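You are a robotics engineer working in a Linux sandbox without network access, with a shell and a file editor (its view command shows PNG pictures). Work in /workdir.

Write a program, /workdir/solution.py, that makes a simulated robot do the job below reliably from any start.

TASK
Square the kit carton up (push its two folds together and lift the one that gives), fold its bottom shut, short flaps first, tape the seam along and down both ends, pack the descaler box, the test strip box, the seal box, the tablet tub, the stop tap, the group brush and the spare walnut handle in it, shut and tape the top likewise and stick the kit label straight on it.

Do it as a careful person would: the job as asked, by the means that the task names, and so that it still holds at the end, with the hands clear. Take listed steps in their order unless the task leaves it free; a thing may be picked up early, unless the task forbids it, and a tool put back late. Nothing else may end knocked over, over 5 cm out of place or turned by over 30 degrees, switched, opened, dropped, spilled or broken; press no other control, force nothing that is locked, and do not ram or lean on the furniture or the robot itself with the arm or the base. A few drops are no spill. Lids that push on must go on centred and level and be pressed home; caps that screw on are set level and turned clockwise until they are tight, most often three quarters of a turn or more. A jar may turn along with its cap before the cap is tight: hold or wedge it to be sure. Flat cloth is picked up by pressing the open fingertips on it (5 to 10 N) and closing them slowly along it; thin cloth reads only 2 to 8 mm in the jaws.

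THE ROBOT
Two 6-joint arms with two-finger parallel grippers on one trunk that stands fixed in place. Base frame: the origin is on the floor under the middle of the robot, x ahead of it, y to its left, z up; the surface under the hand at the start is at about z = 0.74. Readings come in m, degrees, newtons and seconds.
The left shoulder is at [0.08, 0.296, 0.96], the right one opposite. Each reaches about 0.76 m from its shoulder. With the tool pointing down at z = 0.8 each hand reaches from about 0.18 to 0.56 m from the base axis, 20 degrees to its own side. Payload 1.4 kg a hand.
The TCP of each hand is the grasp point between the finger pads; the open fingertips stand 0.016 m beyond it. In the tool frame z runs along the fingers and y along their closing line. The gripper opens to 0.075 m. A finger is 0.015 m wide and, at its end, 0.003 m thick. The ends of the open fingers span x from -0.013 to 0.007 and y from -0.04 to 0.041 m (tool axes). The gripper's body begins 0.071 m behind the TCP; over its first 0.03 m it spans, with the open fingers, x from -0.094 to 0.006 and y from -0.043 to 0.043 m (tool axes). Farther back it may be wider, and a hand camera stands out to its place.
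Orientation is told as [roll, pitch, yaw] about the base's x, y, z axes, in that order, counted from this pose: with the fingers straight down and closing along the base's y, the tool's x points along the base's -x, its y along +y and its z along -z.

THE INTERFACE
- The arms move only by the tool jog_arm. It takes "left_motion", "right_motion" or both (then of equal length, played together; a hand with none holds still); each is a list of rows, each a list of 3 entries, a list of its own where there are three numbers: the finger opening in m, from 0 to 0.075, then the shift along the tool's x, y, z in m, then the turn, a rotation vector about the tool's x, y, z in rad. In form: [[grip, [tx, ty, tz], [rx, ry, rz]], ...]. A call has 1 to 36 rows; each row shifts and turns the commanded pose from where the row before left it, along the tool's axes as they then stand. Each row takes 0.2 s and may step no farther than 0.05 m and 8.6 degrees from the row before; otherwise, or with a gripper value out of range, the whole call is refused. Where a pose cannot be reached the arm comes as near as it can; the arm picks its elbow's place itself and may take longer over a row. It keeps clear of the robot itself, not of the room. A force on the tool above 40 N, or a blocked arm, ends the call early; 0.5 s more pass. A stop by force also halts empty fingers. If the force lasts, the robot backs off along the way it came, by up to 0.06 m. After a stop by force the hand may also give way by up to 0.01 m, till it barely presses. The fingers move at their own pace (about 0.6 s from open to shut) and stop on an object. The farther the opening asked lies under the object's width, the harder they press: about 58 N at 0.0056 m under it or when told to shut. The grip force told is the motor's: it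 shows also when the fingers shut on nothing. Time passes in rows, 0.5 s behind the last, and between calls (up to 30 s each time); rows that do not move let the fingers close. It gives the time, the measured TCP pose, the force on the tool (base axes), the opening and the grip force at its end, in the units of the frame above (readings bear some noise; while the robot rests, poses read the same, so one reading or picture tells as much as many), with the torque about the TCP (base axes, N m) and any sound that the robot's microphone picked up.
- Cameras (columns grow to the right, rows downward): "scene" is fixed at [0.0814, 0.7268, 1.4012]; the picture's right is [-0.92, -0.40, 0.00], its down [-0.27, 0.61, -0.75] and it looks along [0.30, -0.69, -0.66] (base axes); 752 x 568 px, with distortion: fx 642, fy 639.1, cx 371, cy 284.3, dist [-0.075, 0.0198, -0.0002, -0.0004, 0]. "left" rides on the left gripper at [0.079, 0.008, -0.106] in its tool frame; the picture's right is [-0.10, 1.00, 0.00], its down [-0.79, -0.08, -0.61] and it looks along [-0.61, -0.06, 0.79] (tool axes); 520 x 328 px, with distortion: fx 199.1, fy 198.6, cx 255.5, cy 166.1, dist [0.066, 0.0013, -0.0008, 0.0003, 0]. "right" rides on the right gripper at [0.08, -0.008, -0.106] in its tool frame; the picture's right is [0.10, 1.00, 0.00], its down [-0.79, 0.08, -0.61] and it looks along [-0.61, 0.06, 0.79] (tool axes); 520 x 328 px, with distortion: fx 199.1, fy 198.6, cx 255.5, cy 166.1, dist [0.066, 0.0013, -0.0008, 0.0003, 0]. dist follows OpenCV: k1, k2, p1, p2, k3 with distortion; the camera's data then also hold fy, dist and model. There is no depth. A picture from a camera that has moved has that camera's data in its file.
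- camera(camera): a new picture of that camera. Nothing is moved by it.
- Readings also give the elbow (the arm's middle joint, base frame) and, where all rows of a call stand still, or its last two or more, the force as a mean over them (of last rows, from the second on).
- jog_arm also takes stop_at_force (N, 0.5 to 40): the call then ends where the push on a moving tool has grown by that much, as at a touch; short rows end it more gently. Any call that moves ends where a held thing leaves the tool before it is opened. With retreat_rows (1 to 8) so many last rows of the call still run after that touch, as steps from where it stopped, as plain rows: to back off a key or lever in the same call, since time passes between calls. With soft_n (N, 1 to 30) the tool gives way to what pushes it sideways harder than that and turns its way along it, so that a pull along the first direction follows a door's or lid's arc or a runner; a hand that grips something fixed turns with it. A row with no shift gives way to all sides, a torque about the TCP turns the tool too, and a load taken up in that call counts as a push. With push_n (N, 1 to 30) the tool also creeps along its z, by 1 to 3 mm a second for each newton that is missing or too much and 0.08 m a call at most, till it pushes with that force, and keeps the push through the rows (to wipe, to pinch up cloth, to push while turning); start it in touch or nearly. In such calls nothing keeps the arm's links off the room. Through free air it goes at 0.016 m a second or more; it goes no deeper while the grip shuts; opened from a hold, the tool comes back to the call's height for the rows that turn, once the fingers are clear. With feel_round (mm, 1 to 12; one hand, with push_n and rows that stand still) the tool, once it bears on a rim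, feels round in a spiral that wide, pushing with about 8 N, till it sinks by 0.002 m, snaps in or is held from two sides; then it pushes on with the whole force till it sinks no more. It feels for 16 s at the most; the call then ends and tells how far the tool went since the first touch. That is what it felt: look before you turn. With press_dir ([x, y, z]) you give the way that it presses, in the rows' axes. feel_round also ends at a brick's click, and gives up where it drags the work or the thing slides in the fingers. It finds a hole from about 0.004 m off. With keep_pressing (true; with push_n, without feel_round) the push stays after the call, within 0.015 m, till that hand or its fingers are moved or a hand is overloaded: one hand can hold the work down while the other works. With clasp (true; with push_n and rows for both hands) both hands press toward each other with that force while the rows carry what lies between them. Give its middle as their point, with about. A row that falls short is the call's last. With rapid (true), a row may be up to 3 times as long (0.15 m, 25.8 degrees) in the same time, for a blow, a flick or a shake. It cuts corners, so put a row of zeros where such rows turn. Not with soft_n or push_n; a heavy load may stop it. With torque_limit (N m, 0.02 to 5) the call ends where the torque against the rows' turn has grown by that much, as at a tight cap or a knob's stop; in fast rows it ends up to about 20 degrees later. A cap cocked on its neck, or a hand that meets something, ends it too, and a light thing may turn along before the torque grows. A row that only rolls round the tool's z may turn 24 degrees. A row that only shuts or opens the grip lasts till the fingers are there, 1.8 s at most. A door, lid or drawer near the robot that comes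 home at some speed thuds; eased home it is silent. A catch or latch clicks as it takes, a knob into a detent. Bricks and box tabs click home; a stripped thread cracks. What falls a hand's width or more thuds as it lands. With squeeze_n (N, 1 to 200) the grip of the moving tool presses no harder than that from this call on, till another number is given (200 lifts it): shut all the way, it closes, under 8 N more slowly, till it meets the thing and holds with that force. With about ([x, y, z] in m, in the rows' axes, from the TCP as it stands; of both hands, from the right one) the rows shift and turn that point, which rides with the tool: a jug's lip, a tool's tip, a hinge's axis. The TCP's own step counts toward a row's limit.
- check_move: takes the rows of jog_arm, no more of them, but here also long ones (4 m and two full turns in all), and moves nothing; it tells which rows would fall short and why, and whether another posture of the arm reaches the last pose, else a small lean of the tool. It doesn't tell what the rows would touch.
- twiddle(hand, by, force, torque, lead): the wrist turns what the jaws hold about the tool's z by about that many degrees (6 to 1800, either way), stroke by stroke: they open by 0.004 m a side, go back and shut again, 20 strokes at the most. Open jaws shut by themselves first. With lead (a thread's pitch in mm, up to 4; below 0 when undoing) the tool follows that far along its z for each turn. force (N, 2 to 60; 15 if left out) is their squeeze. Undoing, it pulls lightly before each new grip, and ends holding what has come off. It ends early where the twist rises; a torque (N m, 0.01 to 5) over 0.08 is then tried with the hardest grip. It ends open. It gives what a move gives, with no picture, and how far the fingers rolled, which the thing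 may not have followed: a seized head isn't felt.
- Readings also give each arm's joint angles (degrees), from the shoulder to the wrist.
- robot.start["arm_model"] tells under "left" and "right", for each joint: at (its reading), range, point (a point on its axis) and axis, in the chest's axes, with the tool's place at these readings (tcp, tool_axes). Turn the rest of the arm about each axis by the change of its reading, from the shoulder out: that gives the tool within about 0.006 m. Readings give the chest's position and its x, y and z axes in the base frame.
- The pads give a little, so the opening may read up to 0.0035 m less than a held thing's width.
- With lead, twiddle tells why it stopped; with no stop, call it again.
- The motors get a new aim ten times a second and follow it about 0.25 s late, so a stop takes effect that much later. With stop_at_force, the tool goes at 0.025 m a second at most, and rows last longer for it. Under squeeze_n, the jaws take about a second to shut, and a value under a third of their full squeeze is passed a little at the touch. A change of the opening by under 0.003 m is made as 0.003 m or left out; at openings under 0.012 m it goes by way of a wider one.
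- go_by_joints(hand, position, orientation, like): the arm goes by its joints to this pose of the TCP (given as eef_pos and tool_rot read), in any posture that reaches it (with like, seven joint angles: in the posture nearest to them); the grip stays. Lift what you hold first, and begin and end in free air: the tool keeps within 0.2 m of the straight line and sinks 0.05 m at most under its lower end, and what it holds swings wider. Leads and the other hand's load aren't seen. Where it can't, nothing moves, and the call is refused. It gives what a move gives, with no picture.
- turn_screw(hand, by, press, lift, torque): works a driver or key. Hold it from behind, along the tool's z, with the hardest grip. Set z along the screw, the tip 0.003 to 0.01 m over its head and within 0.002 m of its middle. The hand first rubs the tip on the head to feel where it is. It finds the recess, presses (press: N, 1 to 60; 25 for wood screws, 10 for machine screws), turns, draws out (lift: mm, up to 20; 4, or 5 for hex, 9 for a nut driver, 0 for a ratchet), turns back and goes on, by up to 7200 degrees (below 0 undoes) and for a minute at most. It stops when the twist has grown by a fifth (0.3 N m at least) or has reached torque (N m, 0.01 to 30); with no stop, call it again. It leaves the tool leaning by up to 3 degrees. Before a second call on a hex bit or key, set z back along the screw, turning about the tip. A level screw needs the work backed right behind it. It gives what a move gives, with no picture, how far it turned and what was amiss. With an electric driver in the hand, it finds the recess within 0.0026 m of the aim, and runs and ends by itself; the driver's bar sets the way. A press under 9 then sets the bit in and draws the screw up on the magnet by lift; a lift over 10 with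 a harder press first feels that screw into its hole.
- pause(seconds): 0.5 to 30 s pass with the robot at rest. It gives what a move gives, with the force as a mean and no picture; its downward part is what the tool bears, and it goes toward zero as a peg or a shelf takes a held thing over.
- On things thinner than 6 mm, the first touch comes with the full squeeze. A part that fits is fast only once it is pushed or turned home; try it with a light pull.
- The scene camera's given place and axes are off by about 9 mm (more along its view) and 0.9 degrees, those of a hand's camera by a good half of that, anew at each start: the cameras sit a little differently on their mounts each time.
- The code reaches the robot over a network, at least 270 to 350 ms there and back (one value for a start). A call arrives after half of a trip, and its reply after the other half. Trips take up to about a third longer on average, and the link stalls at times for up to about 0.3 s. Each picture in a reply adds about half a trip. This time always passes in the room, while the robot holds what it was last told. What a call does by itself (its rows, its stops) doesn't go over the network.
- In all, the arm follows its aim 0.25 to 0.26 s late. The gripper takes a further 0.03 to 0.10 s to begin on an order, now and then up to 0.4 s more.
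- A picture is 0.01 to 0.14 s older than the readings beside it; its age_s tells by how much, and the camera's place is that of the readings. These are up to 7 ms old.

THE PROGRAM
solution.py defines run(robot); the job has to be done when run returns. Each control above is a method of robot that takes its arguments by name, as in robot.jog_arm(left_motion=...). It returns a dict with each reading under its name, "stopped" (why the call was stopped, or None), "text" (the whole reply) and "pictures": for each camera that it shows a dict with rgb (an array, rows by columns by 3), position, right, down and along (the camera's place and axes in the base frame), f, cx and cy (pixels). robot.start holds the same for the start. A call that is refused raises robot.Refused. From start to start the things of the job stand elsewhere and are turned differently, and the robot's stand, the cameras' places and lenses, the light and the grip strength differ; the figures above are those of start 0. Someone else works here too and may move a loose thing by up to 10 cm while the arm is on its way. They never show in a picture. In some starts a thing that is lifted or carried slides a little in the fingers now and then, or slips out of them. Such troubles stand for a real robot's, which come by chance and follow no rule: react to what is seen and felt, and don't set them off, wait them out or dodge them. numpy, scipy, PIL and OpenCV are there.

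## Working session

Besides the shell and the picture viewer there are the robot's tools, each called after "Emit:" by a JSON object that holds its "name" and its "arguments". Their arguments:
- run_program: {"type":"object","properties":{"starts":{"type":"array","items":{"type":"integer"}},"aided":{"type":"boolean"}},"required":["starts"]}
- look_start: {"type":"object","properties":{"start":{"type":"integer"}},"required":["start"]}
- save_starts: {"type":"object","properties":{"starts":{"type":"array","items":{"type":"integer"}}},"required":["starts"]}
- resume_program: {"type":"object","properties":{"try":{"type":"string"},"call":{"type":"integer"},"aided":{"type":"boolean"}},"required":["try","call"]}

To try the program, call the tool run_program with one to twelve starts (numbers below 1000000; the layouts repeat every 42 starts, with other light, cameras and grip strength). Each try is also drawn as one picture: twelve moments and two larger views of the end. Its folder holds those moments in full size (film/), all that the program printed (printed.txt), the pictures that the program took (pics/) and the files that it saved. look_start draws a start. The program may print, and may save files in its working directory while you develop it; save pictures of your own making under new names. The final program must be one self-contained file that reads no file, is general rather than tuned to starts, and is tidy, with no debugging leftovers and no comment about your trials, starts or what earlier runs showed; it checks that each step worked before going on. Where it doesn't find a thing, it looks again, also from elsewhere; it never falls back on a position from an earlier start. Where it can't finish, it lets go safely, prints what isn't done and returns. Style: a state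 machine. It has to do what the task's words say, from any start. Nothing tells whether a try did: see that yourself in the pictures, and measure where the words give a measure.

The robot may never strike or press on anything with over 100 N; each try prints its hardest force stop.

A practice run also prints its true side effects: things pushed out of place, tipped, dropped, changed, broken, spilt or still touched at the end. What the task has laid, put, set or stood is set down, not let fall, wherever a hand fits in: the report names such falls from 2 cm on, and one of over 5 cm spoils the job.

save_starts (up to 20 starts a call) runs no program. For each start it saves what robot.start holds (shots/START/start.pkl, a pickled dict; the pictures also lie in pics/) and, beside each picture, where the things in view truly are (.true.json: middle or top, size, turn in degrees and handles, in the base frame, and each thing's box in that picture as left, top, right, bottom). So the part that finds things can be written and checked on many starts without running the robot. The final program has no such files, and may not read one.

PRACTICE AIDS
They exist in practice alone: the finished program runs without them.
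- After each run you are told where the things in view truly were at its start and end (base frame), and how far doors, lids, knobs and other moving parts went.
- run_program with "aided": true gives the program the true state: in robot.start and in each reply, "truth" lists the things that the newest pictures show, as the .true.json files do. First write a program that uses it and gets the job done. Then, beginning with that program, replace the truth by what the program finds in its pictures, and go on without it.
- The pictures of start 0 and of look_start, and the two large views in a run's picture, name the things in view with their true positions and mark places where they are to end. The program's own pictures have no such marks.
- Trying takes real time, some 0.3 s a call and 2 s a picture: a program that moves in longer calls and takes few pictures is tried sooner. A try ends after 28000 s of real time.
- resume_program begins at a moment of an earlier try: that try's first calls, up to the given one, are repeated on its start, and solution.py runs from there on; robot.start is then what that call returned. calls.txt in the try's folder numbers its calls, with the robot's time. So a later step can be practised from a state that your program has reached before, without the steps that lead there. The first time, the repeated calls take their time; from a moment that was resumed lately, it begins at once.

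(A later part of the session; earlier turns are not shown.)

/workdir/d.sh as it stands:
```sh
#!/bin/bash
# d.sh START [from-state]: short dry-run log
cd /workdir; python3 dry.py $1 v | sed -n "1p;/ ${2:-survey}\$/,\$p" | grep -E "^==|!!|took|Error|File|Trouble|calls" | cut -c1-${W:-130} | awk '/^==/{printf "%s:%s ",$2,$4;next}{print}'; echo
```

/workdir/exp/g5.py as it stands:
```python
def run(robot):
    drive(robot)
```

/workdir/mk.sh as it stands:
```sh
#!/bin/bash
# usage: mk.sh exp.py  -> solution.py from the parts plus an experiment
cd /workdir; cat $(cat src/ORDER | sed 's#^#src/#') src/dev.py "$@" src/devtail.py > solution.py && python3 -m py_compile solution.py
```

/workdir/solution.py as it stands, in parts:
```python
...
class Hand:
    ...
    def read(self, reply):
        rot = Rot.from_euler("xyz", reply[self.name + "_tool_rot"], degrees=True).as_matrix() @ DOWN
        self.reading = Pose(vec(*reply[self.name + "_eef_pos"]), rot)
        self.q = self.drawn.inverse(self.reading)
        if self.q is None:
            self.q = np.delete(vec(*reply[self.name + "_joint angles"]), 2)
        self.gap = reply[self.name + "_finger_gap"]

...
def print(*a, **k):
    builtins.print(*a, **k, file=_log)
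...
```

```bash
cd /workdir && cat tmp/o0.txt | tail -2; cat src/core.py src/camera.py; sed -n 75,125p src/plan.py
```

```text
8 0.13 0.54  rgun lstr* ldes lsea ltub ltap lbru lhan* |  ldes> lstr> lhan lhan> lbru> lsea> ltub> ltap> 19s
9 0.23 0.49  rgun ltub lsea lstr* ltap ldes lhan lbru* |  ldes> lstr> lhan lhan> lbrue39> lsea> ltub> ltap> 23s
"""Squares a flat carton, tapes its bottom, packs a kit, tapes the top and sticks a label on, with two arms.

The layers, each built on the one before:
    Rig       moves the soft arms along true poses, clear of each other and of the room
    Watcher   calibrates cameras and arms, and finds things by their colours and outlines
    Carrier   picks things up and sets them down
    Folder    squares, turns and folds the carton
    Taper     works the tape gun
    Packer    puts the items in
    Labeller  sticks the label on
    Job       the state machine
Lengths are in m, angles in degrees and forces in N.
"""
import re
from collections import Counter
from contextlib import suppress
from dataclasses import dataclass, replace
from itertools import islice, product

import cv2
import numpy as np
from scipy import sparse
from scipy.optimize import least_squares
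from scipy.spatial.transform import Rotation as Rot


# ---------------------------------------------------------------- geometry

X, Y, Z = np.eye(3)
DOWN = np.diag([-1.0, 1.0, -1.0])
HANDS = ("left", "right")
SIDE = {"left": 1.0, "right": -1.0}
OTHER = {"left": "right", "right": "left"}
TABLE = 0.74
FINGERTIP = 0.016
OPEN = 0.075


class Trouble(Exception):
    """A step did not work."""


def vec(*a):
    return np.array(a, float)


def norm(v, **options):
    return np.linalg.norm(v, axis=-1, **options)


def unit(v):
    return np.asarray(v, float) / norm(v, keepdims=True)


def sin(degrees):
    return np.sin(np.radians(degrees))


def cos(degrees):
    return np.cos(np.radians(degrees))


def turn(axis, degrees):
    return Rot.from_rotvec(unit(axis) * np.radians(degrees)).as_matrix()


def rotvec(R):
    return Rot.from_matrix(R).as_rotvec()


def wrap(degrees, period=360.0):
    return (degrees + period / 2) % period - period / 2


def heading(degrees):
    return vec(cos(degrees), sin(degrees), 0)


def bearing(v):
    return np.degrees(np.arctan2(v[1], v[0]))


def on_table(p, height=0.0):
    return vec(p[0], p[1], TABLE + height)


def tool_axes(z, x):
    """Tool frame with the fingers along z and its x as near to the given x as can be."""
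    z = unit(z)
    x = unit(x - np.dot(x, z) * z)
    return np.column_stack([x, np.cross(z, x), z])


@dataclass(frozen=True, eq=False)
class Pose:
    """A place and axes for the TCP, with the finger opening (None: as it is) and the wrench that the
    hand is to exert there (force, and torque about the TCP)."""
    p: np.ndarray
    R: np.ndarray
    grip: float = None
    wrench: np.ndarray = 0.0

    def __add__(self, shift):
        return replace(self, p=self.p + shift)

    def __sub__(self, shift):
        return self + -shift

    def ahead(self, distance):
        return self + distance * self.R[:, 2]

    def opened(self, gap):
        return replace(self, grip=gap)

    def pushing(self, force, at=None):
        at = self.tip if at is None else at
        return replace(self, wrench=self.wrench + np.r_[force, np.cross(at - self.p, force)])

    def slack(self):
        return Pose(self.p, self.R)

    @property
    def tip(self):
        return self.p + FINGERTIP * self.R[:, 2]


def tip_at(tip, R):
    return Pose(tip - FINGERTIP * R[:, 2], R)


def line(a, b, step=0.03, turn_step=7.0, count=None):
    """Poses from a (left out) to b on a straight line."""
    rv = rotvec(a.R.T @ b.R)
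    n = count or int(np.ceil(max(norm(b.p - a.p) / step, np.degrees(norm(rv)) / turn_step, 1)))
    return [Pose(a.p + k * (b.p - a.p), a.R @ Rot.from_rotvec(k * rv).as_matrix(), b.grip,
                 a.wrench + k * (b.wrench - a.wrench)) for k in np.arange(1, n + 1) / n]


# ---------------------------------------------------------------- arm kinematics

UPPER, FORE, FORE_BEND, LINK = 0.264, np.hypot(0.245, 0.06), np.arctan2(0.06, 0.245), 0.0743
WRIST_TO_TCP = vec(0.044, 0, 0.166)
LOW, HIGH = vec(-148, -88, 24, -88, 2, -118), vec(173, 118, 175, 88, 178, 118)
STIFFNESS = np.radians(vec(80, 80, 80, 10, 10, 10))     # of the motors, N m per degree
GIVE = vec(0, 0.055, 0.02, 0.35, 1.05, 0.8)             # behind the motors, degrees per N m
FRICTION = vec(0.11, 0.31, 0.25, 0.35, 0.25, 0.2)       # degrees that a joint stays behind


class Arm:
    """Kinematics of an arm as drawn. Joint angles are in degrees, one set or rows of them."""

    def __init__(self, hand):
        self.side = SIDE[hand]
        self.base = vec(0.06, 0.3 * self.side, 0.96)

    def chain(self, q):
        """The TCP's place and axes, and a point on each joint's axis with that axis."""
        s = self.side
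        a = np.radians(q).T[..., None]
        out = np.cos(a[0]) * X - s * np.sin(a[0]) * Y
        normal = s * np.sin(a[0]) * X + np.cos(a[0]) * Y
        way = lambda t: np.sin(t) * out + np.cos(t) * Z
        shoulder = self.base + 0.02 * out
        elbow = shoulder + UPPER * way(a[1])
        knuckle = elbow + FORE * way(a[1] + a[2] - FORE_BEND)
        pitch = a[1] + a[2] + a[3]
        link, x0 = way(pitch), way(pitch + np.pi / 2)
        wrist = knuckle + LINK * link
        swing = s * (a[4] - np.pi / 2)
        z = np.cos(swing) * link + np.sin(swing) * normal
        y0 = np.cos(swing) * normal - np.sin(swing) * link
        x = np.cos(a[5]) * x0 - s * np.sin(a[5]) * y0
        y = np.cos(a[5]) * y0 + s * np.sin(a[5]) * x0
        R = np.stack([x, y, z], -1)
        points = np.stack([self.base + 0 * out, shoulder, elbow, knuckle, wrist, wrist], -2)
        axes = np.stack([0 * out - s * Z, normal, normal, normal, -s * x0, -s * z], -2)
        return wrist + R @ WRIST_TO_TCP, R, points, axes

    def forward(self, q):
        return Pose(*self.chain(q)[:2])

    def inverse(self, pose):
        """Joint angles for a pose, limits not heeded; None beyond the arm's length."""
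        s, R = self.side, pose.R
        w = pose.p - R @ WRIST_TO_TCP - self.base
        out = heading(bearing(w))
        z = R[:, 2]
        swing = np.arcsin(np.clip(z[1] * out[0] - z[0] * out[1], -1, 1))
        pitch = np.arctan2(z @ out, z[2]) % (2 * np.pi)
        r = w @ out - 0.02 - LINK * np.sin(pitch)
        h = w[2] - LINK * np.cos(pitch)
        c = (r * r + h * h - UPPER ** 2 - FORE ** 2) / (2 * UPPER * FORE)
        if abs(c) > 1:
            return None
        bend = np.arccos(c)
        lift = np.arctan2(r, h) - np.arctan2(FORE * np.sin(bend), UPPER + FORE * np.cos(bend))
        elbow = bend + FORE_BEND
        x0 = np.cos(pitch) * out - np.sin(pitch) * Z
        roll = np.arctan2(s * (R[:, 1] @ x0), R[:, 0] @ x0)
        return vec(-s * bearing(w), np.degrees(lift), np.degrees(elbow), wrap(np.degrees(pitch - lift - elbow)),
                   90 + s * np.degrees(swing), np.degrees(roll))

    def jacobian(self, q):
        """Shift of the TCP and turn of the tool per radian, a row for each joint."""
        p, _, points, axes = self.chain(q)
        return np.hstack([np.cross(axes, p - points), axes])

    def weight(self, q):
        """The torque of the arm's own weight on each joint."""
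        p, R, points, axes = Arm.chain(self, q)
        middles = np.stack([points[..., 1:3, :].mean(-2), points[..., 2:4, :].mean(-2), points[..., 3, :],
                            points[..., 4, :], p + R @ vec(-0.035, 0, -0.11)], -2)
        borne = np.triu(np.ones((6, 6)))[:, 1:] * vec(11.8, 8.3, 4.4, 3.4, 8.8)
        levers = borne @ middles - borne.sum(1)[:, None] * points
        return axes[..., 1] * levers[..., 0] - axes[..., 0] * levers[..., 1]


class TrueArm(Arm):
    """The arm as it really moves for given motor angles: its joints are offset and sag, its foot is shifted."""

    def __init__(self, hand, offset=0.0, shift=0.0):
        super().__init__(hand)
        self.base = self.base + shift
        self.offset = offset

    def chain(self, q):
        return super().chain(q + self.offset + GIVE * self.weight(q))

    def inverse(self, pose):
        q = super().inverse(pose)
        return None if q is None else q - self.offset - GIVE * self.weight(q - self.offset)

    def reach(self, pose):
        """Degrees left to the nearest joint limit or to the stretched arm; below 0 when out of reach."""
        q = self.inverse(pose)
        return -50.0 if q is None else min((q - LOW).min(), (HIGH - q).min())

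    def solve(self, pose):
        """Motor angles for the pose or for the nearest one allowed; the place counts more than the turn."""
        q, inward = self.inverse(pose), pose
        if q is not None and (q > LOW + 1).all() and (q < HIGH - 1).all():
            return q
        while q is None:
            inward = inward + 0.02 * unit(self.base - inward.p + pose.R @ WRIST_TO_TCP)
            q = self.inverse(inward)

        def miss(q):
            got = self.forward(q)
            return np.r_[(got.p - pose.p) * 10, rotvec(got.R @ pose.R.T)]
        return least_squares(miss, np.clip(q, LOW + 1.01, HIGH - 1.01), bounds=(LOW + 1, HIGH - 1), xtol=1e-5).x


# ---------------------------------------------------------------- cameras and their calibration

HAND_CAMERA = vec(0.08, 0, -0.106)
FINGER_HULL = ((0.017, (-0.013, 0.008), (-0.001, 0.005)), (-0.03, (-0.04, 0.012), (-0.001, 0.02)),
               (-0.075, (-0.09, 0.012), (-0.012, 0.028)))


class Picture:
    """A picture with the lens's distortion taken out. Its camera's place and axes are those told
    until a calibration sets them."""

    def __init__(self, shot, hand=None):
        self.focus, self.centre = vec(shot["f"], shot.get("fy", shot["f"])), vec(shot["cx"], shot["cy"])
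        K = np.array([[self.focus[0], 0, self.centre[0]], [0, self.focus[1], self.centre[1]], [0, 0, 1]])
        rgb = np.asarray(shot["rgb"], np.uint8)
        maps = cv2.initUndistortRectifyMap(K, vec(*shot.get("dist", [0] * 5)), None, K, rgb.shape[1::-1], cv2.CV_32FC1)
        self.rgb = cv2.remap(rgb, *maps, cv2.INTER_CUBIC, borderMode=cv2.BORDER_REPLICATE)
        self.hidden = 1 - cv2.remap(np.ones(rgb.shape[:2], np.uint8), *maps, cv2.INTER_NEAREST)
        self.place = vec(*shot["position"])
        self.axes = Rot.from_matrix(np.column_stack([shot["right"], shot["down"], shot["along"]])).as_matrix()
        self.name, self.mount = "scene", (self.place, self.axes)
        self.labels, self.trust = None, 1.0
        if hand is not None:
            p, R = hand.reading.p, hand.reading.R
            self.name, self.q = hand.name, hand.q - GIVE * hand.torque
            self.mount = R.T @ (self.place - p), R.T @ self.axes
            self.hidden[int(0.72 * len(rgb)):] = 1
            for side in (-1, 1):
                finger = [[x, side * (hand.gap / 2 + y), z] for z, xs, ys in FINGER_HULL for x in xs for y in ys]
                outline = cv2.convexHull(self.project(p + np.array(finger) @ R.T)[0].astype(np.int32))
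                cv2.fillConvexPoly(self.hidden, outline, 1)
                cv2.polylines(self.hidden, [outline], True, 1, 14)

    def project(self, points):
        """Pixels and depths of points."""
        local = (points - self.place) @ self.axes
        return local[..., :2] / np.maximum(local[..., 2:], 0.01) * self.focus + self.centre, local[..., 2]

    def hide(self, middles, radii):
        """Marks what these balls may cover."""
        pixels, depths = self.project(middles)
        for pixel, depth, radius, distance in zip(pixels, depths, radii, norm(middles - self.place)):
            if depth > 0.3 * distance:
                size = 1.25 * radius * self.focus[0] * distance / depth ** 2
                cv2.circle(self.hidden, pixel.astype(int).tolist(), int(size) + 2, 1, -1)

    def facing(self, blocks):
        """The pixels that look at one of these blocks."""
        pixels = np.dstack(np.meshgrid(*(np.arange(1.5, size, 4) for size in self.rgb.shape[1::-1])))
        rays = np.dstack([(pixels - self.centre) / self.focus, np.ones(pixels.shape[:2])]) @ self.axes.T
        met = np.any([blocked(self.place, rays, obstacle) for obstacle in blocks], 0)
        return cv2.resize(np.uint8(met), self.rgb.shape[1::-1], interpolation=cv2.INTER_NEAREST)

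    def sample(self, image, points):
        """An image of this picture's size at a grid of points; 0 outside of it."""
        pixels, depths = self.project(points)
        pixels[depths < 0.03] = -9
        return cv2.remap(image, pixels.astype(np.float32), None, cv2.INTER_LINEAR)

    def features(self):
        """Rays to the picture's features, in the camera's axes, and their looks."""
        grey = cv2.cvtColor(self.rgb, cv2.COLOR_RGB2GRAY)
        points, looks = cv2.SIFT_create(1200, contrastThreshold=0.015).detectAndCompute(grey, 1 - self.hidden)
        if len(points) < 2:
            return np.zeros((2, 3)), np.zeros((2, 128), np.float32)
        flat = (np.array([point.pt for point in points]) - 0.25 - self.centre) / self.focus
        return unit(np.c_[flat, np.ones(len(flat))]), np.sqrt(looks / looks.sum(1)[:, None])


def match_features(pictures):
    """For the features that two pictures share: both pictures' numbers and both rays."""
    features = [picture.features() for picture in pictures]
    found = []
    for a, (rays_a, looks_a) in enumerate(features):
        for b, (rays_b, looks_b) in enumerate(features[:a]):
            if norm(pictures[a].place - pictures[b].place) < 0.03:
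                continue
            likeness = looks_a @ looks_b.T
            i, j = np.arange(len(likeness)), likeness.argmax(1)
            best, mutual = likeness[i, j], likeness.argmax(0)[j] == i
            likeness[i, j] = -1
            good = mutual & (1 - best < 0.64 * (1 - likeness.max(1))) & (norm(rays_a - rays_b[j]) > 0.015)
            if good.sum() >= 6:
                found.append((np.full(good.sum(), a), np.full(good.sum(), b), rays_a[good], rays_b[j[good]]))
    if not found:
        raise Trouble("the pictures have nothing in common")
    return [np.concatenate(part) for part in zip(*found)]


def epipolar_system(places, axes, matches, scale):
    """Normal equations for shifting and turning each camera so that matched rays meet, and by what they miss."""
    A, B, rays_a, rays_b = matches
    a, b = np.einsum("nij,nj->ni", axes[A], rays_a), np.einsum("nij,nj->ni", axes[B], rays_b)
    length = norm(places[B] - places[A], keepdims=True)
    t = (places[B] - places[A]) / length
    ab, ta, tb = np.cross(a, b), np.cross(t, a), np.cross(t, b)
    size = np.sqrt((ta ** 2 + tb ** 2).sum(1, keepdims=True) + 0.01)
    miss = (t * ab).sum(1, keepdims=True)
    by_shift = (ab - t * miss) / length
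    slopes = np.hstack([-by_shift, np.cross(tb, a), by_shift, np.cross(b, ta)]) / size
    miss = (miss / size)[:, 0]
    weight = 0.3 / (1 + (miss / scale) ** 2) / scale
    columns = np.hstack([A[:, None] * 6 + np.arange(6), B[:, None] * 6 + np.arange(6)])
    J = sparse.csr_matrix(((slopes * weight[:, None]).ravel(), columns.ravel(), np.arange(len(miss) + 1) * 12),
                          shape=(len(miss), 6 * len(places)))
    return (J.T @ J).toarray(), J.T @ (weight * miss), miss


class Calibration:
    """How far cameras and arms are from where they are read, in mm and degrees: each camera's shift and turn
    on its mount, then for each arm its joints' offsets and the TCP's error in a middle posture."""
    SPREAD = np.r_[4, 4, 9, [0.6] * 3, ([3, 3, 6] + [0.4] * 3 + [0.3] * 3 + [3] * 3 + [1.5] * 3) * 2]
    PLACE = {"scene": 0, "left": 6, "right": 21}

    POSTURE = vec(0, 20, 85, 75, 90, 0)

    def __init__(self):
        self.errors = np.zeros(len(self.SPREAD))

    def arm(self, name, errors=None):
        own = (self.errors if errors is None else errors)[self.PLACE[name] + 6:][:9]
        q = self.POSTURE
        return TrueArm(name, own[:6], own[6:] / 1000 + Arm(name).forward(q).p - TrueArm(name, own[:6]).forward(q).p)

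    def cameras(self, pictures, errors):
        places, axes = (np.array(part) for part in zip(*(picture.mount for picture in pictures)))
        for name, k in self.PLACE.items():
            own = [i for i, picture in enumerate(pictures) if picture.name == name]
            places[own] += axes[own] @ errors[k:k + 3] / 1000
            axes[own] = axes[own] @ Rot.from_rotvec(errors[k + 3:k + 6], degrees=True).as_matrix()
            if own and name != "scene":
                p, R = self.arm(name, errors).chain(np.array([pictures[i].q for i in own]))[:2]
                places[own], axes[own] = p + np.einsum("nij,nj->ni", R, places[own]), R @ axes[own]
        return places, axes

    def apply(self, pictures):
        for picture, place, axes in zip(pictures, *self.cameras(pictures, self.errors)):
            picture.place, picture.axes = place, axes

    def fit(self, pictures):
        """Finds the errors from what the pictures share; returns how many matches agree with them."""
        matches = match_features(pictures)
        for scale in np.geomspace(0.08, 0.003, 24):
            places, axes = self.cameras(pictures, self.errors)
            H, g, miss = epipolar_system(places, axes, matches, scale)
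            moved = (self.cameras(pictures, self.errors + step) for step in np.eye(len(self.errors)) * 0.01)
            J = np.array([np.c_[p - places, rotvec(R @ axes.transpose(0, 2, 1))].ravel() / 0.01 for p, R in moved])
            self.errors -= np.linalg.solve(J @ H @ J.T + np.diag(self.SPREAD ** -2), J @ g + self.errors / self.SPREAD ** 2)
        self.apply(pictures)
        return (np.abs(miss) < 0.005).sum()


def view_of(target, distance, azimuth, elevation, roll=0.0, dip=14.0):
    """The pose in which a hand's camera looks this way at the target, with the fingers pointing `dip` under it."""
    way = cos(elevation) * heading(azimuth) - sin(elevation) * Z
    R = turn(way, roll) @ tool_axes(way, -sin(elevation) * heading(azimuth) - cos(elevation) * Z) @ turn(Y, dip)
    return Pose(target - distance * way - R @ HAND_CAMERA, R)


def in_view(pose, points):
    """The share of these points that a hand's camera shows from this pose."""
    down, right, depth = (((points - pose.p) @ pose.R - HAND_CAMERA) @ turn(Y, -37.6)).T * [[-1], [1], [1]]
    eye = pose.p + pose.R @ HAND_CAMERA
    framed = (-0.7 * depth < down) & (down < 0.1 * depth) & (np.abs(right) < 1.1 * depth)
    return np.mean(framed & ~blocked(eye, points - eye, STAND[0]))


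        others, sizes = balls
        squares = ((middles ** 2).sum(-1)[..., None] + (others ** 2).sum(-1)[..., None, :]
                   - 2 * middles @ others.swapaxes(-1, -2))
        least = np.minimum(least, (np.sqrt(np.maximum(squares, 0)) - sizes).min(-1) - SHYNESS)
    return (least - radii).min(-1)


def joint_distance(qa, qb):
    return norm((qb - qa) * JOINT_LEVERS)


def find_way(qa, qb, room, margin=0.025):
    """Corners of a way in joint space on which room(q) keeps the margin (less near ends that do not have it)."""
    ends = room(np.array([qa, qb]))

    def shortfall(corners):
        q = np.vstack([np.linspace(a, b, int(joint_distance(a, b) / 0.015) + 2) for a, b in zip(corners, corners[1:])])
        asked = np.minimum(margin, np.minimum(ends[0] - 0.003 + 0.1 * joint_distance(q, qa),
                                              ends[1] - 0.003 + 0.1 * joint_distance(q, qb)))
        return np.maximum(asked - room(q), 0).sum()

    def cost(via):
        corners = [qa, *via, qb]
        return 200 * shortfall(corners) + sum(joint_distance(a, b) for a, b in zip(corners, corners[1:]))

    if shortfall([qa, qb]) == 0:
        return [qa, qb]
    chance = np.random.default_rng(0)
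    allowed = lambda q: np.clip(q, LOW + 4, HIGH - 4)
    best = None
    for count, spread in ((1, 20), (2, 20), (2, 35), (3, 30), (3, 45), (4, 45)):
        straight = np.linspace(qa, qb, count + 2)[1:-1]
        via = min((allowed(straight + chance.normal(0, spread, 6) + chance.normal(0, spread / 2, (count, 6)))
                   for _ in range(50)), key=cost)
        least = cost(via)
        for size in np.geomspace(15, 3, 130):
            other = allowed(via + chance.normal(0, size, via.shape) * (chance.random(via.shape) < 0.4))
            price = cost(other)
            if price < least:
                least, via = price, other
        if best is None or least < best[0]:
            best = least, [qa, *via, qb]
        if shortfall(best[1]) < 0.003:
            break
    return best[1] if shortfall(best[1]) < 0.04 else None
```

```bash
cd /workdir && cat src/things.py src/label.py
```

```text
# ---------------------------------------------------------------- finding things in pictures

# Tones of the materials as log red/green, log blue/green and log green, less those of the table.
TONES = {"table": [(0, 0, 0), (-0.02, -0.01, -0.6), (0.1, 0.03, 0.1)],
         "green": [(-0.3, -0.26, -0.3), (-0.5, -0.36, -0.9), (-0.15, -0.17, -0.2)],
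         "blue": [(-0.1, 0.62, -0.5), (-0.12, 0.48, -0.9)],
         "yellow": [(0.5, -0.95, 0), (0.5, -0.85, -0.7)],
         "orange": [(0.95, -0.53, -0.4), (0.97, -0.55, -1.1)],
         "cardboard": [(0.56, -0.22, -0.3), (0.54, -0.25, -1.1)],
         "brass": [(0.48, -0.52, -0.5), (0.25, -0.55, -0.7)],
         "tape": [(0.73, -0.5, -0.45)],
         "red": [(1.3, 0.02, -0.8)],
         "walnut": [(0.88, -0.16, -1.0)],
         "black": [(0.3, 0.1, -1.2), (0.25, 0.05, -2.0)],
         "white": [(0.35, 0.12, 0.35), (0.34, 0.05, 0.05)],
         "grey": [(0.33, 0.05, -0.45)]}
MATERIALS = list(TONES) + ["hidden"]
TONE_WEIGHTS = np.float32([1, 1, 0.3])


def tones(picture):
    logs = np.log(cv2.GaussianBlur(picture.rgb.astype(np.float32), (0, 0), 0.7) + 8)
    return np.dstack([logs[..., 0] - logs[..., 1], logs[..., 2] - logs[..., 1], logs[..., 1]])


def grid(xs, ys, height=0.0):
    return np.stack(np.broadcast_arrays(xs[:, None], ys[None], TABLE + height), -1)


def table_tone(pictures):
    """The table's tone in the pictures of one camera."""
    points = grid(np.arange(0.3, 0.62, 0.01), np.arange(-0.5, 0.5, 0.01))
    seen = np.vstack([picture.sample(tones(picture), points)[picture.sample(1 - picture.hidden, points) > 0]
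                      for picture in pictures])
    green = seen[(seen[:, 0] - 0.5 * seen[:, 1] < -0.05) & (seen[:, 1] < 0.1) & (seen[:, 2] > 3.8)]
    return np.median(green, 0) if len(green) > 50 else vec(-0.34, -0.15, 5.05)


def classify(picture, table):
    """Gives each pixel the number of its material."""
    picture.hidden |= picture.facing([grown(part, 0.006) for part in STAND[:2]])
    own = (tones(picture) - np.float32(table)) * TONE_WEIGHTS
    known = np.float32(sum(TONES.values(), [])) * TONE_WEIGHTS
    numbers = np.repeat(np.arange(len(TONES)), [len(some) for some in TONES.values()])
    picture.labels = np.uint8(numbers[(own @ known.T - (known ** 2).sum(1) / 2).argmax(-1)])
    picture.labels[picture.hidden > 0] = MATERIALS.index("hidden")


def showing(picture, *materials):
    return np.isin(picture.labels, [MATERIALS.index(name) for name in materials])


def evidence(picture, materials, others=-0.3):
    """How much each pixel speaks for a thing of these materials. Print on it and its blurred rim count as its own,
    and so does what shows through the carton's opening."""
    own = cv2.morphologyEx(np.uint8(showing(picture, *materials)), cv2.MORPH_CLOSE, np.ones((5, 5), np.uint8))
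    if "cardboard" in materials:
        _, patches, sizes, _ = cv2.connectedComponentsWithStats(1 - (own | picture.hidden))
        own |= (patches > 0) & (sizes[patches, cv2.CC_STAT_AREA] < 0.02 * own.size) & ~showing(picture, "table", "white", "grey")
    rim = (cv2.dilate(own, np.ones((3, 3), np.uint8)) > 0) & (others > -0.5)
    worth = np.select([picture.hidden > 0, own > 0, showing(picture, "table"), rim], [0, 1, -1, 1], others)
    return cv2.GaussianBlur(np.float32(worth * picture.trust), (0, 0), 1.0)


def slab(x0, x1, half, z0, z1):
    return np.array([[x, y, z] for x in (x0, x1) for y in (-half, half) for z in (z0, z1)])


def disc(x, y, radius, z0, z1):
    return np.array([vec(x, y, z) + radius * heading(a) for a in range(0, 360, 20) for z in (z0, z1)])


class Window:
    """The part of a picture round some convex parts, enlarged, with what each pixel is worth."""

    def __init__(self, picture, parts, worth):
        self.picture = picture
        pixels, depths = picture.project(np.vstack(parts))
        margin = 0.03 * picture.focus[0] / max(depths.min(), 0.05)
        self.corner = np.maximum(pixels.min(0) - margin, 0)
        extent = np.maximum(np.minimum(pixels.max(0) + margin, picture.rgb.shape[1::-1]) - self.corner, 1)
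        self.zoom = np.clip(300 / extent.max(), 1, 4)
        cut = lambda image: cv2.warpAffine(image, self.zoom * np.c_[np.eye(2), -self.corner], (extent * self.zoom).astype(int))
        self.shown = cut(np.float32((picture.hidden == 0) * picture.trust)) * (depths.min() > 0.03)
        self.seen = float(np.vdot(self.cover(parts), self.shown))
        whole = cv2.contourArea(cv2.convexHull(np.float32(pixels))) * self.zoom ** 2
        self.share = min(1.0, self.seen / max(min(whole, sum(map(cv2.contourArea, self.outlines(parts))) / 256), 1))
        self.worth = cut(worth(picture)) if self.seen > 100 else None

    def outlines(self, parts):
        pixels = ((self.picture.project(part)[0] - self.corner) * self.zoom * 16 for part in parts)
        return [cv2.convexHull(np.clip(some, -1e5, 1e5).astype(np.int32)) for some in pixels]

    def cover(self, parts):
        mask = np.zeros(self.shown.shape, np.float32)
        for outline in self.outlines(parts):
            cv2.fillConvexPoly(mask, outline, 1, cv2.LINE_8, 4)
        return mask


@dataclass
class Fit:
    """Fitted values, how many pixels speak for them, their share of the outline, and how many whole views there are."""
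    values: np.ndarray
    support: float = 0.0
    agreement: float = 0.0
    views: float = 0.0


def fit_outline(parts_of, values, steps, pictures, materials, others=-0.3):
    """Changes the values, in ever smaller steps, till the outline of parts_of(values) lies on the materials."""
    values, steps = vec(*values), vec(*steps)
    windows = [Window(picture, parts_of(values), lambda picture: evidence(picture, materials, others)) for picture in pictures]
    windows = sorted((window for window in windows if window.worth is not None),
                     key=lambda window: -window.seen * window.share / window.zoom ** 2)[:6]
    if not windows:
        return Fit(values)

    def score(values):
        parts = parts_of(values)
        return sum(float(np.vdot(window.cover(parts), window.worth)) / window.zoom ** 2 for window in windows)

    best = score(values)
    for size in (1, 0.5, 0.25, 0.12):
        for _ in range(8):
            before = best
            for step in np.diag(steps * size)[steps > 0]:
                for sign in (1, -1):
                    other = score(values + sign * step)
                    if other > best:
                        best, values = other, values + sign * step
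                        break
            if best == before:
                break
    seen = [float(np.vdot(window.cover(parts_of(values)), window.shown)) for window in windows]
    area = sum(max(now, window.seen) / window.zoom ** 2 for now, window in zip(seen, windows))
    return Fit(values, best, best / area, sum(window.share for window in windows))


@dataclass(eq=False)
class Thing:
    """A rigid thing, known by the outline of its convex parts in their materials. Its axes stand on the table.
    It is gripped across its y, at `hold` (x and the fingertips' height), where it is `width` wide;
    the line of the jaws may slope by up to `tilt`. `tumbled` is how to know it once it may lie any way up."""
    name: str
    materials: list
    parts: list
    size: tuple
    others: float = -0.3
    least: float = 0.33
    yaws: range = range(0, 360, 15)
    offset: np.ndarray = 0.0
    leaning: float = 0.0
    hold: tuple = (0.0, 0.005)
    width: float = 0.0
    tilt: float = 0.0
    squeeze: float = 10.0
    weight: float = 0.4
    balls: np.ndarray = None
    tumbled: tuple = None
    at: np.ndarray = None
    yaw: float = 0.0
    home: tuple = None
    misses: int = 0
    readied: bool = False

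    def placed(self, values):
        return [on_table(values) + part @ turn(Z, values[2]).T for part in self.parts]

    def block(self):
        middle, axes, half = block(self.at + turn(Z, self.yaw) @ (self.offset + np.zeros(3)), self.yaw, self.size)
        return middle, axes @ turn(X, -self.leaning), half

    def guesses(self, pictures, near, within, allowed):
        """The likeliest places and turns: where the parts' tops show their materials, with something else round them."""
        cell = 0.004 if self.size[0] < 0.2 else 0.008
        half = int(np.abs(np.vstack(self.parts)[:, :2]).max() * 1.42 / cell) + 5
        xs, ys = (np.arange(-within - half * cell, within + half * cell, cell) + middle for middle in near[:2])
        images = [evidence(picture, self.materials, -1.0) for picture in pictures]
        maps = []
        for part in self.parts:
            points = grid(xs, ys, np.median(part[:, 2]) if self.size[2] < 0.1 else 0.0)
            views = np.array([picture.sample(image, points) * (unit(picture.place - points)[..., 2] > 0.5)
                              for picture, image in zip(pictures, images)])
            maps.append(np.float32(views.sum(0) / (np.abs(views).sum(0) + 0.3)))
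        found, barred = [], ~allowed(grid(xs[half:-half], ys[half:-half]))
        for yaw in self.yaws:
            feet = np.zeros((len(self.parts), 2 * half + 1, 2 * half + 1), np.uint8)
            for foot, part in zip(feet, self.parts):
                outline = ((part @ turn(Z, yaw).T)[:, 1::-1] / cell + half) * 16
                cv2.fillConvexPoly(foot, cv2.convexHull(outline.astype(np.int32)), 1, cv2.LINE_8, 4)
            ring = cv2.dilate(feet.max(0), np.ones((9, 9), np.uint8)) - cv2.dilate(feet.max(0), np.ones((3, 3), np.uint8))
            match = sum(cv2.matchTemplate(seen, np.float32(foot / feet.sum() - ring / ring.sum() / len(maps)), cv2.TM_CCORR)
                        for seen, foot in zip(maps, feet))
            match[barred] = -9
            i, j = np.unravel_index(match.argmax(), match.shape)
            found.append((match[i, j], xs[i + half], ys[j + half], yaw))
        found.sort(reverse=True)
        return [found[0][1:]] + [guess[1:] for guess in found if abs(wrap(guess[3] - found[0][3])) > 60][:1]

    def fit(self, pictures, guess):
        steps = (0.004, 0.004, min(6.0, 0.5 / self.size[0]) * (len(self.yaws) > 1))
        return fit_outline(self.placed, guess, steps, pictures, self.materials, self.others)

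    def find(self, pictures, near, within, allowed):
        """Looks for the thing round a place; tells whether it was seen."""
        fits = [self.fit(pictures, guess) for guess in self.guesses(pictures, near, within, allowed)]
        fit = max(fits, key=lambda fit: fit.agreement * min(fit.views, 1))
        if fit.agreement * min(fit.views / 0.6, 1) < self.least or fit.views < 0.4 or not allowed(on_table(fit.values)):
            return False
        self.at, self.yaw = on_table(fit.values), wrap(fit.values[2])
        return True

    def confirm(self, pictures):
        """Whether close pictures show the thing about where it is known to be; if so, the place is made exact."""
        fit = self.fit(pictures, vec(*self.at[:2], self.yaw))
        at, yaw = on_table(fit.values), fit.values[2]
        if fit.agreement < 0.45 or fit.views < 0.2 or norm(at - self.at) > 0.012 or abs(yaw - self.yaw) > 12:
            return False
        self.at, self.yaw = at, yaw
        return True


def box_thing(name, material, length, width, height):
    return Thing(name, [material], [slab(-length / 2, length / 2, width / 2, 0, height)], (length, width, height),
                 others=-0.1, yaws=range(0, 180, 15), hold=(0.0, height - 0.018), width=width,
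                 tilt=bearing((width, height - 0.006)), squeeze=8.0)


TUB_HEIGHT = 0.039


def kit_items():
    return [box_thing("descaler box", "green", 0.095, 0.048, 0.034),
            box_thing("test strip box", "orange", 0.075, 0.034, 0.022),
            box_thing("seal box", "yellow", 0.06, 0.05, 0.026),
            Thing("tablet tub", ["blue"], [disc(0, 0, 0.026, 0.03, TUB_HEIGHT)], (0.052, 0.052, TUB_HEIGHT),
                  others=-0.6, yaws=range(1), hold=(0.0, 0.018), width=0.052,
                  tumbled=(["blue", "white"], [disc(0, 0, 0.025, 0, TUB_HEIGHT)], 0.0)),
            Thing("stop tap", ["brass", "red"], [slab(-0.026, 0.026, 0.0105, 0, 0.021), slab(-0.019, 0.019, 0.005, 0.03, 0.036)],
                  (0.052, 0.024, 0.036), others=0.0, yaws=range(0, 180, 15), width=0.022, tilt=18.0, squeeze=20.0, weight=1.0),
            Thing("group brush", ["black"], [slab(-0.0635, 0.04, 0.006, 0.001, 0.012), slab(0.04, 0.0635, 0.009, 0, 0.026)],
                  (0.127, 0.022, 0.03), others=0.6, hold=(0.01, 0.003), width=0.013, tilt=28.0, squeeze=20.0),
            Thing("spare walnut handle", ["walnut"],
                  [slab(-0.0575, 0.01, 0.013, 0.002, 0.026), slab(0.01, 0.042, 0.009, 0.005, 0.023),
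                   slab(0.042, 0.0575, 0.004, 0.01, 0.018)],
                  (0.115, 0.032, 0.028), others=0.6, hold=(-0.008, 0.005), width=0.03, tilt=43.0, squeeze=20.0)]


def tools():
    facing = range(-135, -44, 9)
    leaflet = np.vstack([slab(-0.21, 0.21, 0.096, 0, 0), slab(-0.21, 0.21, 0, 0.265, 0.265) + 0.07 * Y])
    gun_balls = np.array([[x, 0, 0.029, 0.018] for x in (-0.05, -0.02, 0.01, 0.04)]
                         + [[x, y, 0.029, 0.032] for x, y in ((0.075, 0.005), (0.19, -0.018), (0.228, -0.024))]
                         + [[0.135 + 0.03 * cos(a), 0.027 + 0.03 * sin(a), 0.029, 0.032] for a in range(0, 360, 60)])
    return [Thing("tape gun", ["blue"], [slab(-0.06, 0.06, 0.011, 0.014, 0.044), disc(0.135, 0.027, 0.037, 0.05, 0.055)],
                  (0.307, 0.125, 0.058), others=-0.6, offset=vec(0.094, 0.018, 0),
                  hold=(0.04, 0.008), width=0.022, squeeze=200.0, weight=4.0, balls=gun_balls),
            Thing("label", ["white"], [slab(-0.038, 0.038, 0.057, 0.075, 0.075)], (0.12, 0.148, 0.075),
                  others=-0.8, least=0.55, yaws=facing, offset=0.012 * Y),
            Thing("leaflet", ["white", "grey"], [leaflet], (0.42, 0.17, 0.36), others=0.0, yaws=facing, leaning=25.0)]


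def table_edges(pictures):
    """The table's near right and far left corner."""
    xs, ys = np.arange(0.05, 0.9, 0.005), np.arange(-0.5, 0.9, 0.005)
    seen = sum(picture.sample(np.float32(showing(picture, "table")), grid(xs, ys)) for picture in pictures) > 1.5
    near, left = xs[np.argmax(seen.sum(1) > 30)], ys[::-1][np.argmax(seen.sum(0)[::-1] > 25)]
    return vec(near, left - 1.29), vec(near + 0.68, left)


# ---------------------------------------------------------------- the carton

LENGTH, WIDTH, FLAP, BOARD = 0.24, 0.17, 0.086, 0.004
LONG_HINGE, SHORT_HINGE = 0.051, 0.047      # from the walls' middle
CARTON = ["cardboard", "tape"]


@dataclass(frozen=True, eq=False)
class Carton:
    """The carton's pose and shape. Its long walls run along `yaw`, to the right, and meet the short ones at
    `skew` degrees. Lying, `at` is under the lowest wall's middle; standing, under the tube's middle.
    `folds` tells how far the near, right, far and left flap are folded at the end that is up, or lying, that
    faces the robot. `shut` tells whether the other end is closed."""
    at: np.ndarray
    yaw: float
    skew: float = 2.0
    standing: bool = False
    folds: tuple = (0.0, 0.0, 0.0, 0.0)
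    shut: bool = False
    labelled: bool = False

    @property
    def along(self):
        return heading(self.yaw)

    @property
    def across(self):
        return heading(self.yaw + 90)

    @property
    def middle(self):
        if self.standing:
            return self.at + (LONG_HINGE + (BOARD / 2 if self.shut else FLAP)) * Z
        return self.at + BOARD * Z + WIDTH / 2 * (cos(self.skew) * self.along + sin(self.skew) * Z)

    @property
    def top(self):
        return self.middle + (LONG_HINGE + BOARD / 2) * Z

    @property
    def values(self):
        return vec(*self.at[:2], self.yaw, self.skew, *self.folds[::2])

    def changed(self, values):
        return replace(self, at=on_table(values), yaw=values[2], skew=float(np.clip(values[3], 1, 135)),
                       folds=(min(values[4], 90.0), self.folds[1], min(values[5], 90.0), self.folds[3]))

    def moved(self, x, y, yaw):
        return replace(self, at=on_table((x, y)), yaw=yaw)

    def near(self, other, distance, degrees):
        return norm(self.at - other.at) < distance and abs(self.yaw - other.yaw) < degrees

    def towards(self, other, share):
        return self.changed(self.values + share * (other.values - self.values))

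    def way_to(self, *goals):
        """This carton on its way to these places in turn, in small steps."""
        way = [self]
        for goal in goals:
            count = int(max(norm(goal.at - way[-1].at) / 0.012, abs(goal.yaw - way[-1].yaw) / 4)) + 1
            way += [way[-1].towards(goal, share) for share in np.arange(1, count + 1) / count]
        return way

    def panels(self):
        """Walls and flaps, each as its middle, its axes and half its extent."""
        u, middle = self.along, self.middle
        axis, normal = (Z, self.across) if self.standing else (-self.across, Z)
        e = cos(self.skew) * u + sin(self.skew) * normal
        panels = []
        for way, length, offset, hinge, fold in zip((u, e, -u, -e), (LENGTH, WIDTH) * 2,
                                                    (-WIDTH * e, LENGTH * u, WIDTH * e, -LENGTH * u),
                                                    (LONG_HINGE, SHORT_HINGE) * 2, self.folds):
            inward = np.cross(axis, way)
            wall = middle + offset / 2 - BOARD / 2 * inward
            panels.append((wall, np.column_stack([way, axis, inward]), vec(length / 2, hinge, BOARD / 2)))
            for end, angle in ((axis, fold), (-axis, 90.0 * self.shut)):
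                flap = cos(angle) * end + sin(angle) * inward
                panels.append((wall + hinge * end + FLAP / 2 * flap, np.column_stack([way, flap, np.cross(way, flap)]),
                               vec(length / 2 - 0.002, FLAP / 2, BOARD / 2)))
        return panels

    def parts(self):
        return [middle + CORNERS * half @ axes.T for middle, axes, half in self.panels()]

    def block(self):
        local = (np.vstack(self.parts()) - self.at) @ turn(Z, self.yaw)
        low, high = local.min(0), local.max(0)
        return block(self.at + turn(Z, self.yaw) @ (low + high) / 2, self.yaw, (*(high - low)[:2], high[2]))

    def fitted(self, pictures):
        """The carton like this one that suits the pictures best, and its fit."""
        tube, springing = self.folds[1] == 0 and not self.shut, self.folds[1] == 90 and self.folds[0] < 90
        steps = (0.008, 0.008, 3.0, 6.0 * tube, 10.0 * springing, 10.0 * springing)
        carton, materials = self, CARTON + ["white"] * self.labelled
        for _ in range(4):
            fit = fit_outline(lambda values: self.changed(values).parts(), carton.values, steps, pictures, materials, others=-0.6)
            before, carton = carton, self.changed(fit.values)
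            if norm(carton.at - before.at) < 0.005:
                break
        return carton, fit

    def sought(self, pictures):
        """This carton at the place and turn, not far from its own, where the pictures show most of it."""
        images = [evidence(picture, CARTON, -0.6) for picture in pictures]
        middles = grid(*(np.arange(-0.24, 0.25, 0.02) + middle for middle in self.at[:2])).reshape(-1, 3)
        points = np.vstack([middle + 0.8 * CORNERS[::2] * half @ axes.T for middle, axes, half in self.panels()]) - self.at
        turns = range(-40, 41, 8)
        worth = np.array([sum(picture.sample(image, middles[:, None] + points @ turn(Z, by).T).sum(1)
                              for picture, image in zip(pictures, images)) for by in turns])
        i, j = np.unravel_index(worth.argmax(), worth.shape)
        return self.moved(*middles[j, :2], self.yaw + turns[i])


def flat_carton(pictures, allowed):
    """Searches the table for the flat carton."""
    sheet = Thing("carton", ["cardboard"], [slab(-0.12, 0.29, 0.135, 0, 0.01)], (0.41, 0.27, 0.01), yaws=range(-135, -44, 6))
    x, y, yaw = sheet.guesses(pictures, vec(0.4, 0), 0.25, allowed)[0]
    return Carton(on_table((x, y)), yaw).fitted(pictures)


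# ---------------------------------------------------------------- the label

LABEL_LENGTH, FEEDER_HEIGHT, PINCH = 0.114, 0.075, 0.016
FREE_LENGTH = LABEL_LENGTH - PINCH


def label_pinch(tip, way, pitch):
    """The right hand with one finger over and one under the label's end."""
    return tip_at(tip, tool_axes(cos(pitch) * way - sin(pitch) * Z, np.cross(Z, way)))


def label_place(carton):
    """The middle of the near long flap."""
    return carton.top - 0.043 * carton.across


def laying_pose(carton, height):
    """The right hand so high over the carton that the label bends down to its place."""
    span = FREE_LENGTH - 0.6 * min(height, 0.056) ** 2 / FREE_LENGTH
    return label_pinch(label_place(carton) + (span - LABEL_LENGTH / 2) * carton.along + height * Z, -carton.along, 35)


def wiping_pose(carton, point):
    """The left hand's shut fingers on the label, leaning so that their smooth side touches it."""
    return tip_at(point, tool_axes(carton.along - Z, -carton.across))


def steadying_pose(carton):
    """The right hand's shut fingers on the top's far right corner."""
    u, w = carton.along, carton.across
    return tip_at(carton.top + 0.1 * u + 0.055 * w, tool_axes(-Z - 0.55 * u + 0.3 * w, -w))


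class Labeller(Packer):
    """The robot as it sticks the label on."""

    def labelling(self, carton):
        ends = [wiping_pose(carton, label_place(carton) + along * carton.along) for along in (-0.055, -0.055, 0.055)]
        return {self.left: ends, self.right: [laying_pose(carton, 0.01), laying_pose(carton, 0.12), steadying_pose(carton)]}

    def peel_label(self):
        """Pinches the end that stands out from the feeder and lifts the label off; returns False if it has been moved."""
        right, label, way = self.right, self.label, heading(self.label.yaw + 90)
        tip = label.at + FEEDER_HEIGHT * Z + (PINCH - LABEL_LENGTH / 2) * way
        lifted = tip + 0.03 * way + 0.085 * Z
        ends = lambda pitch: {right: [label_pinch(at, way, pitch) for at in (tip - 0.04 * way, lifted)]}
        pitch, _ = self.easiest(range(20, 46, 5), ends, lambda pitch: pitch / 2500, without=[label], gap=0.03)
        pinch = label_pinch(tip, way, pitch)
        self.swing(right, (pinch - 0.045 * way + 0.05 * Z).opened(0.03))
        self.pause(0.5)
        if not replace(label).confirm([self.picture(right), self.picture()]):
            return False
        self.move(right, pinch - 0.035 * way)
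        self.settle(right)
        self.move(right, pinch, step=0.01)
        self.settle(right)
        self.set_grip(right, 0.0, squeeze_n=200)
        right.holds, right.taken_from = (label, None), pinch
        self.move(right, label_pinch(lifted, way, pitch), step=0.005)
        self.move(right, right.aim + 0.04 * Z - 0.08 * way, step=0.015)
        return True

    def put_label_back(self):
        right, pinch = self.right, self.right.taken_from
        self.swing(right, pinch + 0.07 * Z)
        self.move(right, pinch + 0.01 * Z, step=0.01)
        self.let_go(right, 0.02)
        self.move(right, pinch.ahead(-0.04) + 0.02 * Z, step=0.01)

    def lay_label(self):
        """Lowers the label's free end on the carton, holds it down with the left hand and lets go of the other end."""
        carton, left, right = self.carton, self.left, self.right
        press = wiping_pose(carton, label_place(carton) - 0.035 * carton.along)
        self.swing(right, laying_pose(carton, 0.13))
        self.move(right, laying_pose(carton, 0.085))
        self.settle(right)
        self.play({right: [laying_pose(carton, height) for height in steps(0.085, 0.012, 0.005)]})
        self.swing(left, (press + 0.04 * Z).opened(0.0))
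        self.settle(left, within=0.003)
        self.move(left, press, press.pushing(-6 * Z), step=0.01)
        self.set_grip(right, 0.012)
        right.holds, self.carton = None, replace(carton, labelled=True)
        self.move(right, right.aim + 0.035 * carton.along, step=0.004)
        self.move(right, right.aim + 0.04 * carton.along + 0.05 * Z)
        self.move(left, press + 0.03 * Z)

    def wipe_label(self, middle):
        """Holds the carton still and rubs the label down, lane by lane from its middle outward."""
        carton, left, right = self.carton, self.left, self.right
        hold, half = steadying_pose(carton), (LABEL_LENGTH / 2 - 0.003) * carton.along
        self.swing_both({right: (hold + 0.03 * Z).opened(0.0), left: wiping_pose(carton, middle + half + 0.03 * Z).opened(0.0)})
        self.settle(left, right, within=0.003)
        self.move(right, hold, hold.pushing(-7 * Z), hold.pushing(-14 * Z), step=0.01)
        for aside in (0.0, 0.014, -0.014, 0.028, -0.028):
            first, last = (wiping_pose(carton, middle + end + aside * carton.across) for end in (half, -half))
            self.move(left, first + 0.02 * Z, first, first.pushing(-4 * Z), last.pushing(-4 * Z), last + 0.02 * Z, step=0.012)
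        self.move(right, hold, hold + 0.04 * Z, step=0.02)

    def label_on_top(self, pictures):
        """The label's middle and its angle to the carton's sides, if the pictures show it on the carton."""
        carton = self.carton
        raised = (carton.top[2] - TABLE - FEEDER_HEIGHT) * Z
        fit = fit_outline(lambda values: [part + raised for part in self.label.placed(values)],
                          (*label_place(carton)[:2], carton.yaw + 90), (0.008, 0.008, 4.0), pictures, ["white"], -0.8)
        if fit.agreement * min(fit.views, 1) < 0.4:
            return None
        return vec(*fit.values[:2], carton.top[2]), wrap(fit.values[2] - carton.yaw, 90)
```

```bash
cd /workdir && ./mk.sh exp/g5.py && timeout 400 ./d.sh 0 2>&1 | tail -12 | cut -c1-200; cat $(sed 's#^#src/#' src/ORDER) > solution.py && awk 'length>130{print FILENAME": "FNR": "length}' solution.py; python3 - <<'E'
import ast,re,collections
s=open('/workdir/solution.py').read();t=ast.parse(s)
words=collections.Counter(re.findall(r'\w+',s))
for n in ast.walk(t):
    names=[n.name] if isinstance(n,(ast.FunctionDef,ast.ClassDef)) else [n.id] if isinstance(n,ast.Name) and isinstance(n.ctx,ast.Store) else []
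    for k in names:
        if words[k]<2: print('unused',k)
print(len(s.split('\n')), 'open(' in s, 'truth' in s)
E
rm -rf old/src_096; cp -r src old/src_096; cp solution.py old/solution_096.py
```

```text
274:tape_seam !! reach 346 left 3 4 -50.0 [0.484 0.076 0.991] None
347:lay_gun 356:check_flaps 359:face_carton 369:face_carton 369:check_tape 369:turn_over 379:turn_over 389:turn_over 389:pack 400 took True l z[ 0.1 -0.  -1. ] tw0 gap48
411:pack 421 took True l z[ 0.  0. -1.] tw0 gap34
432:pack 446 took True l z[-0.  0. -1.] tw0 gap30
460:pack 470 took True l z[-0.  0. -1.] tw0 gap13
481:pack 495 took True l z[ 0.  0. -1.] tw0 gap50
506:pack 516 took True l z[ 0.  0. -1.] tw0 gap52
527:pack 537 took True l z[ 0.3  0.  -1. ] tw0 gap22
542:pack 552 took True l z[ 0.  0. -1.] tw0 gap22
566:pack 569:fold_short_flaps 588:crease_short_flaps 606:bend_long_flaps 637:press_long_flaps 654:check_flaps 657:take_gun 668 took True r z[ 0.1  0.  -1. ] tw0 gap22
668:tape_seam 741:lay_gun 750:check_flaps 753:face_carton 764:face_carton 764:check_tape 764:take_label 780:stick_label 792:rub_label 807:return_gun 818 took True r z[ 0.3 -0.  -1. ] tw0 gap22
825:return_gun 825:withdraw 
unused __add__
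unused __sub__
2760 True False
```

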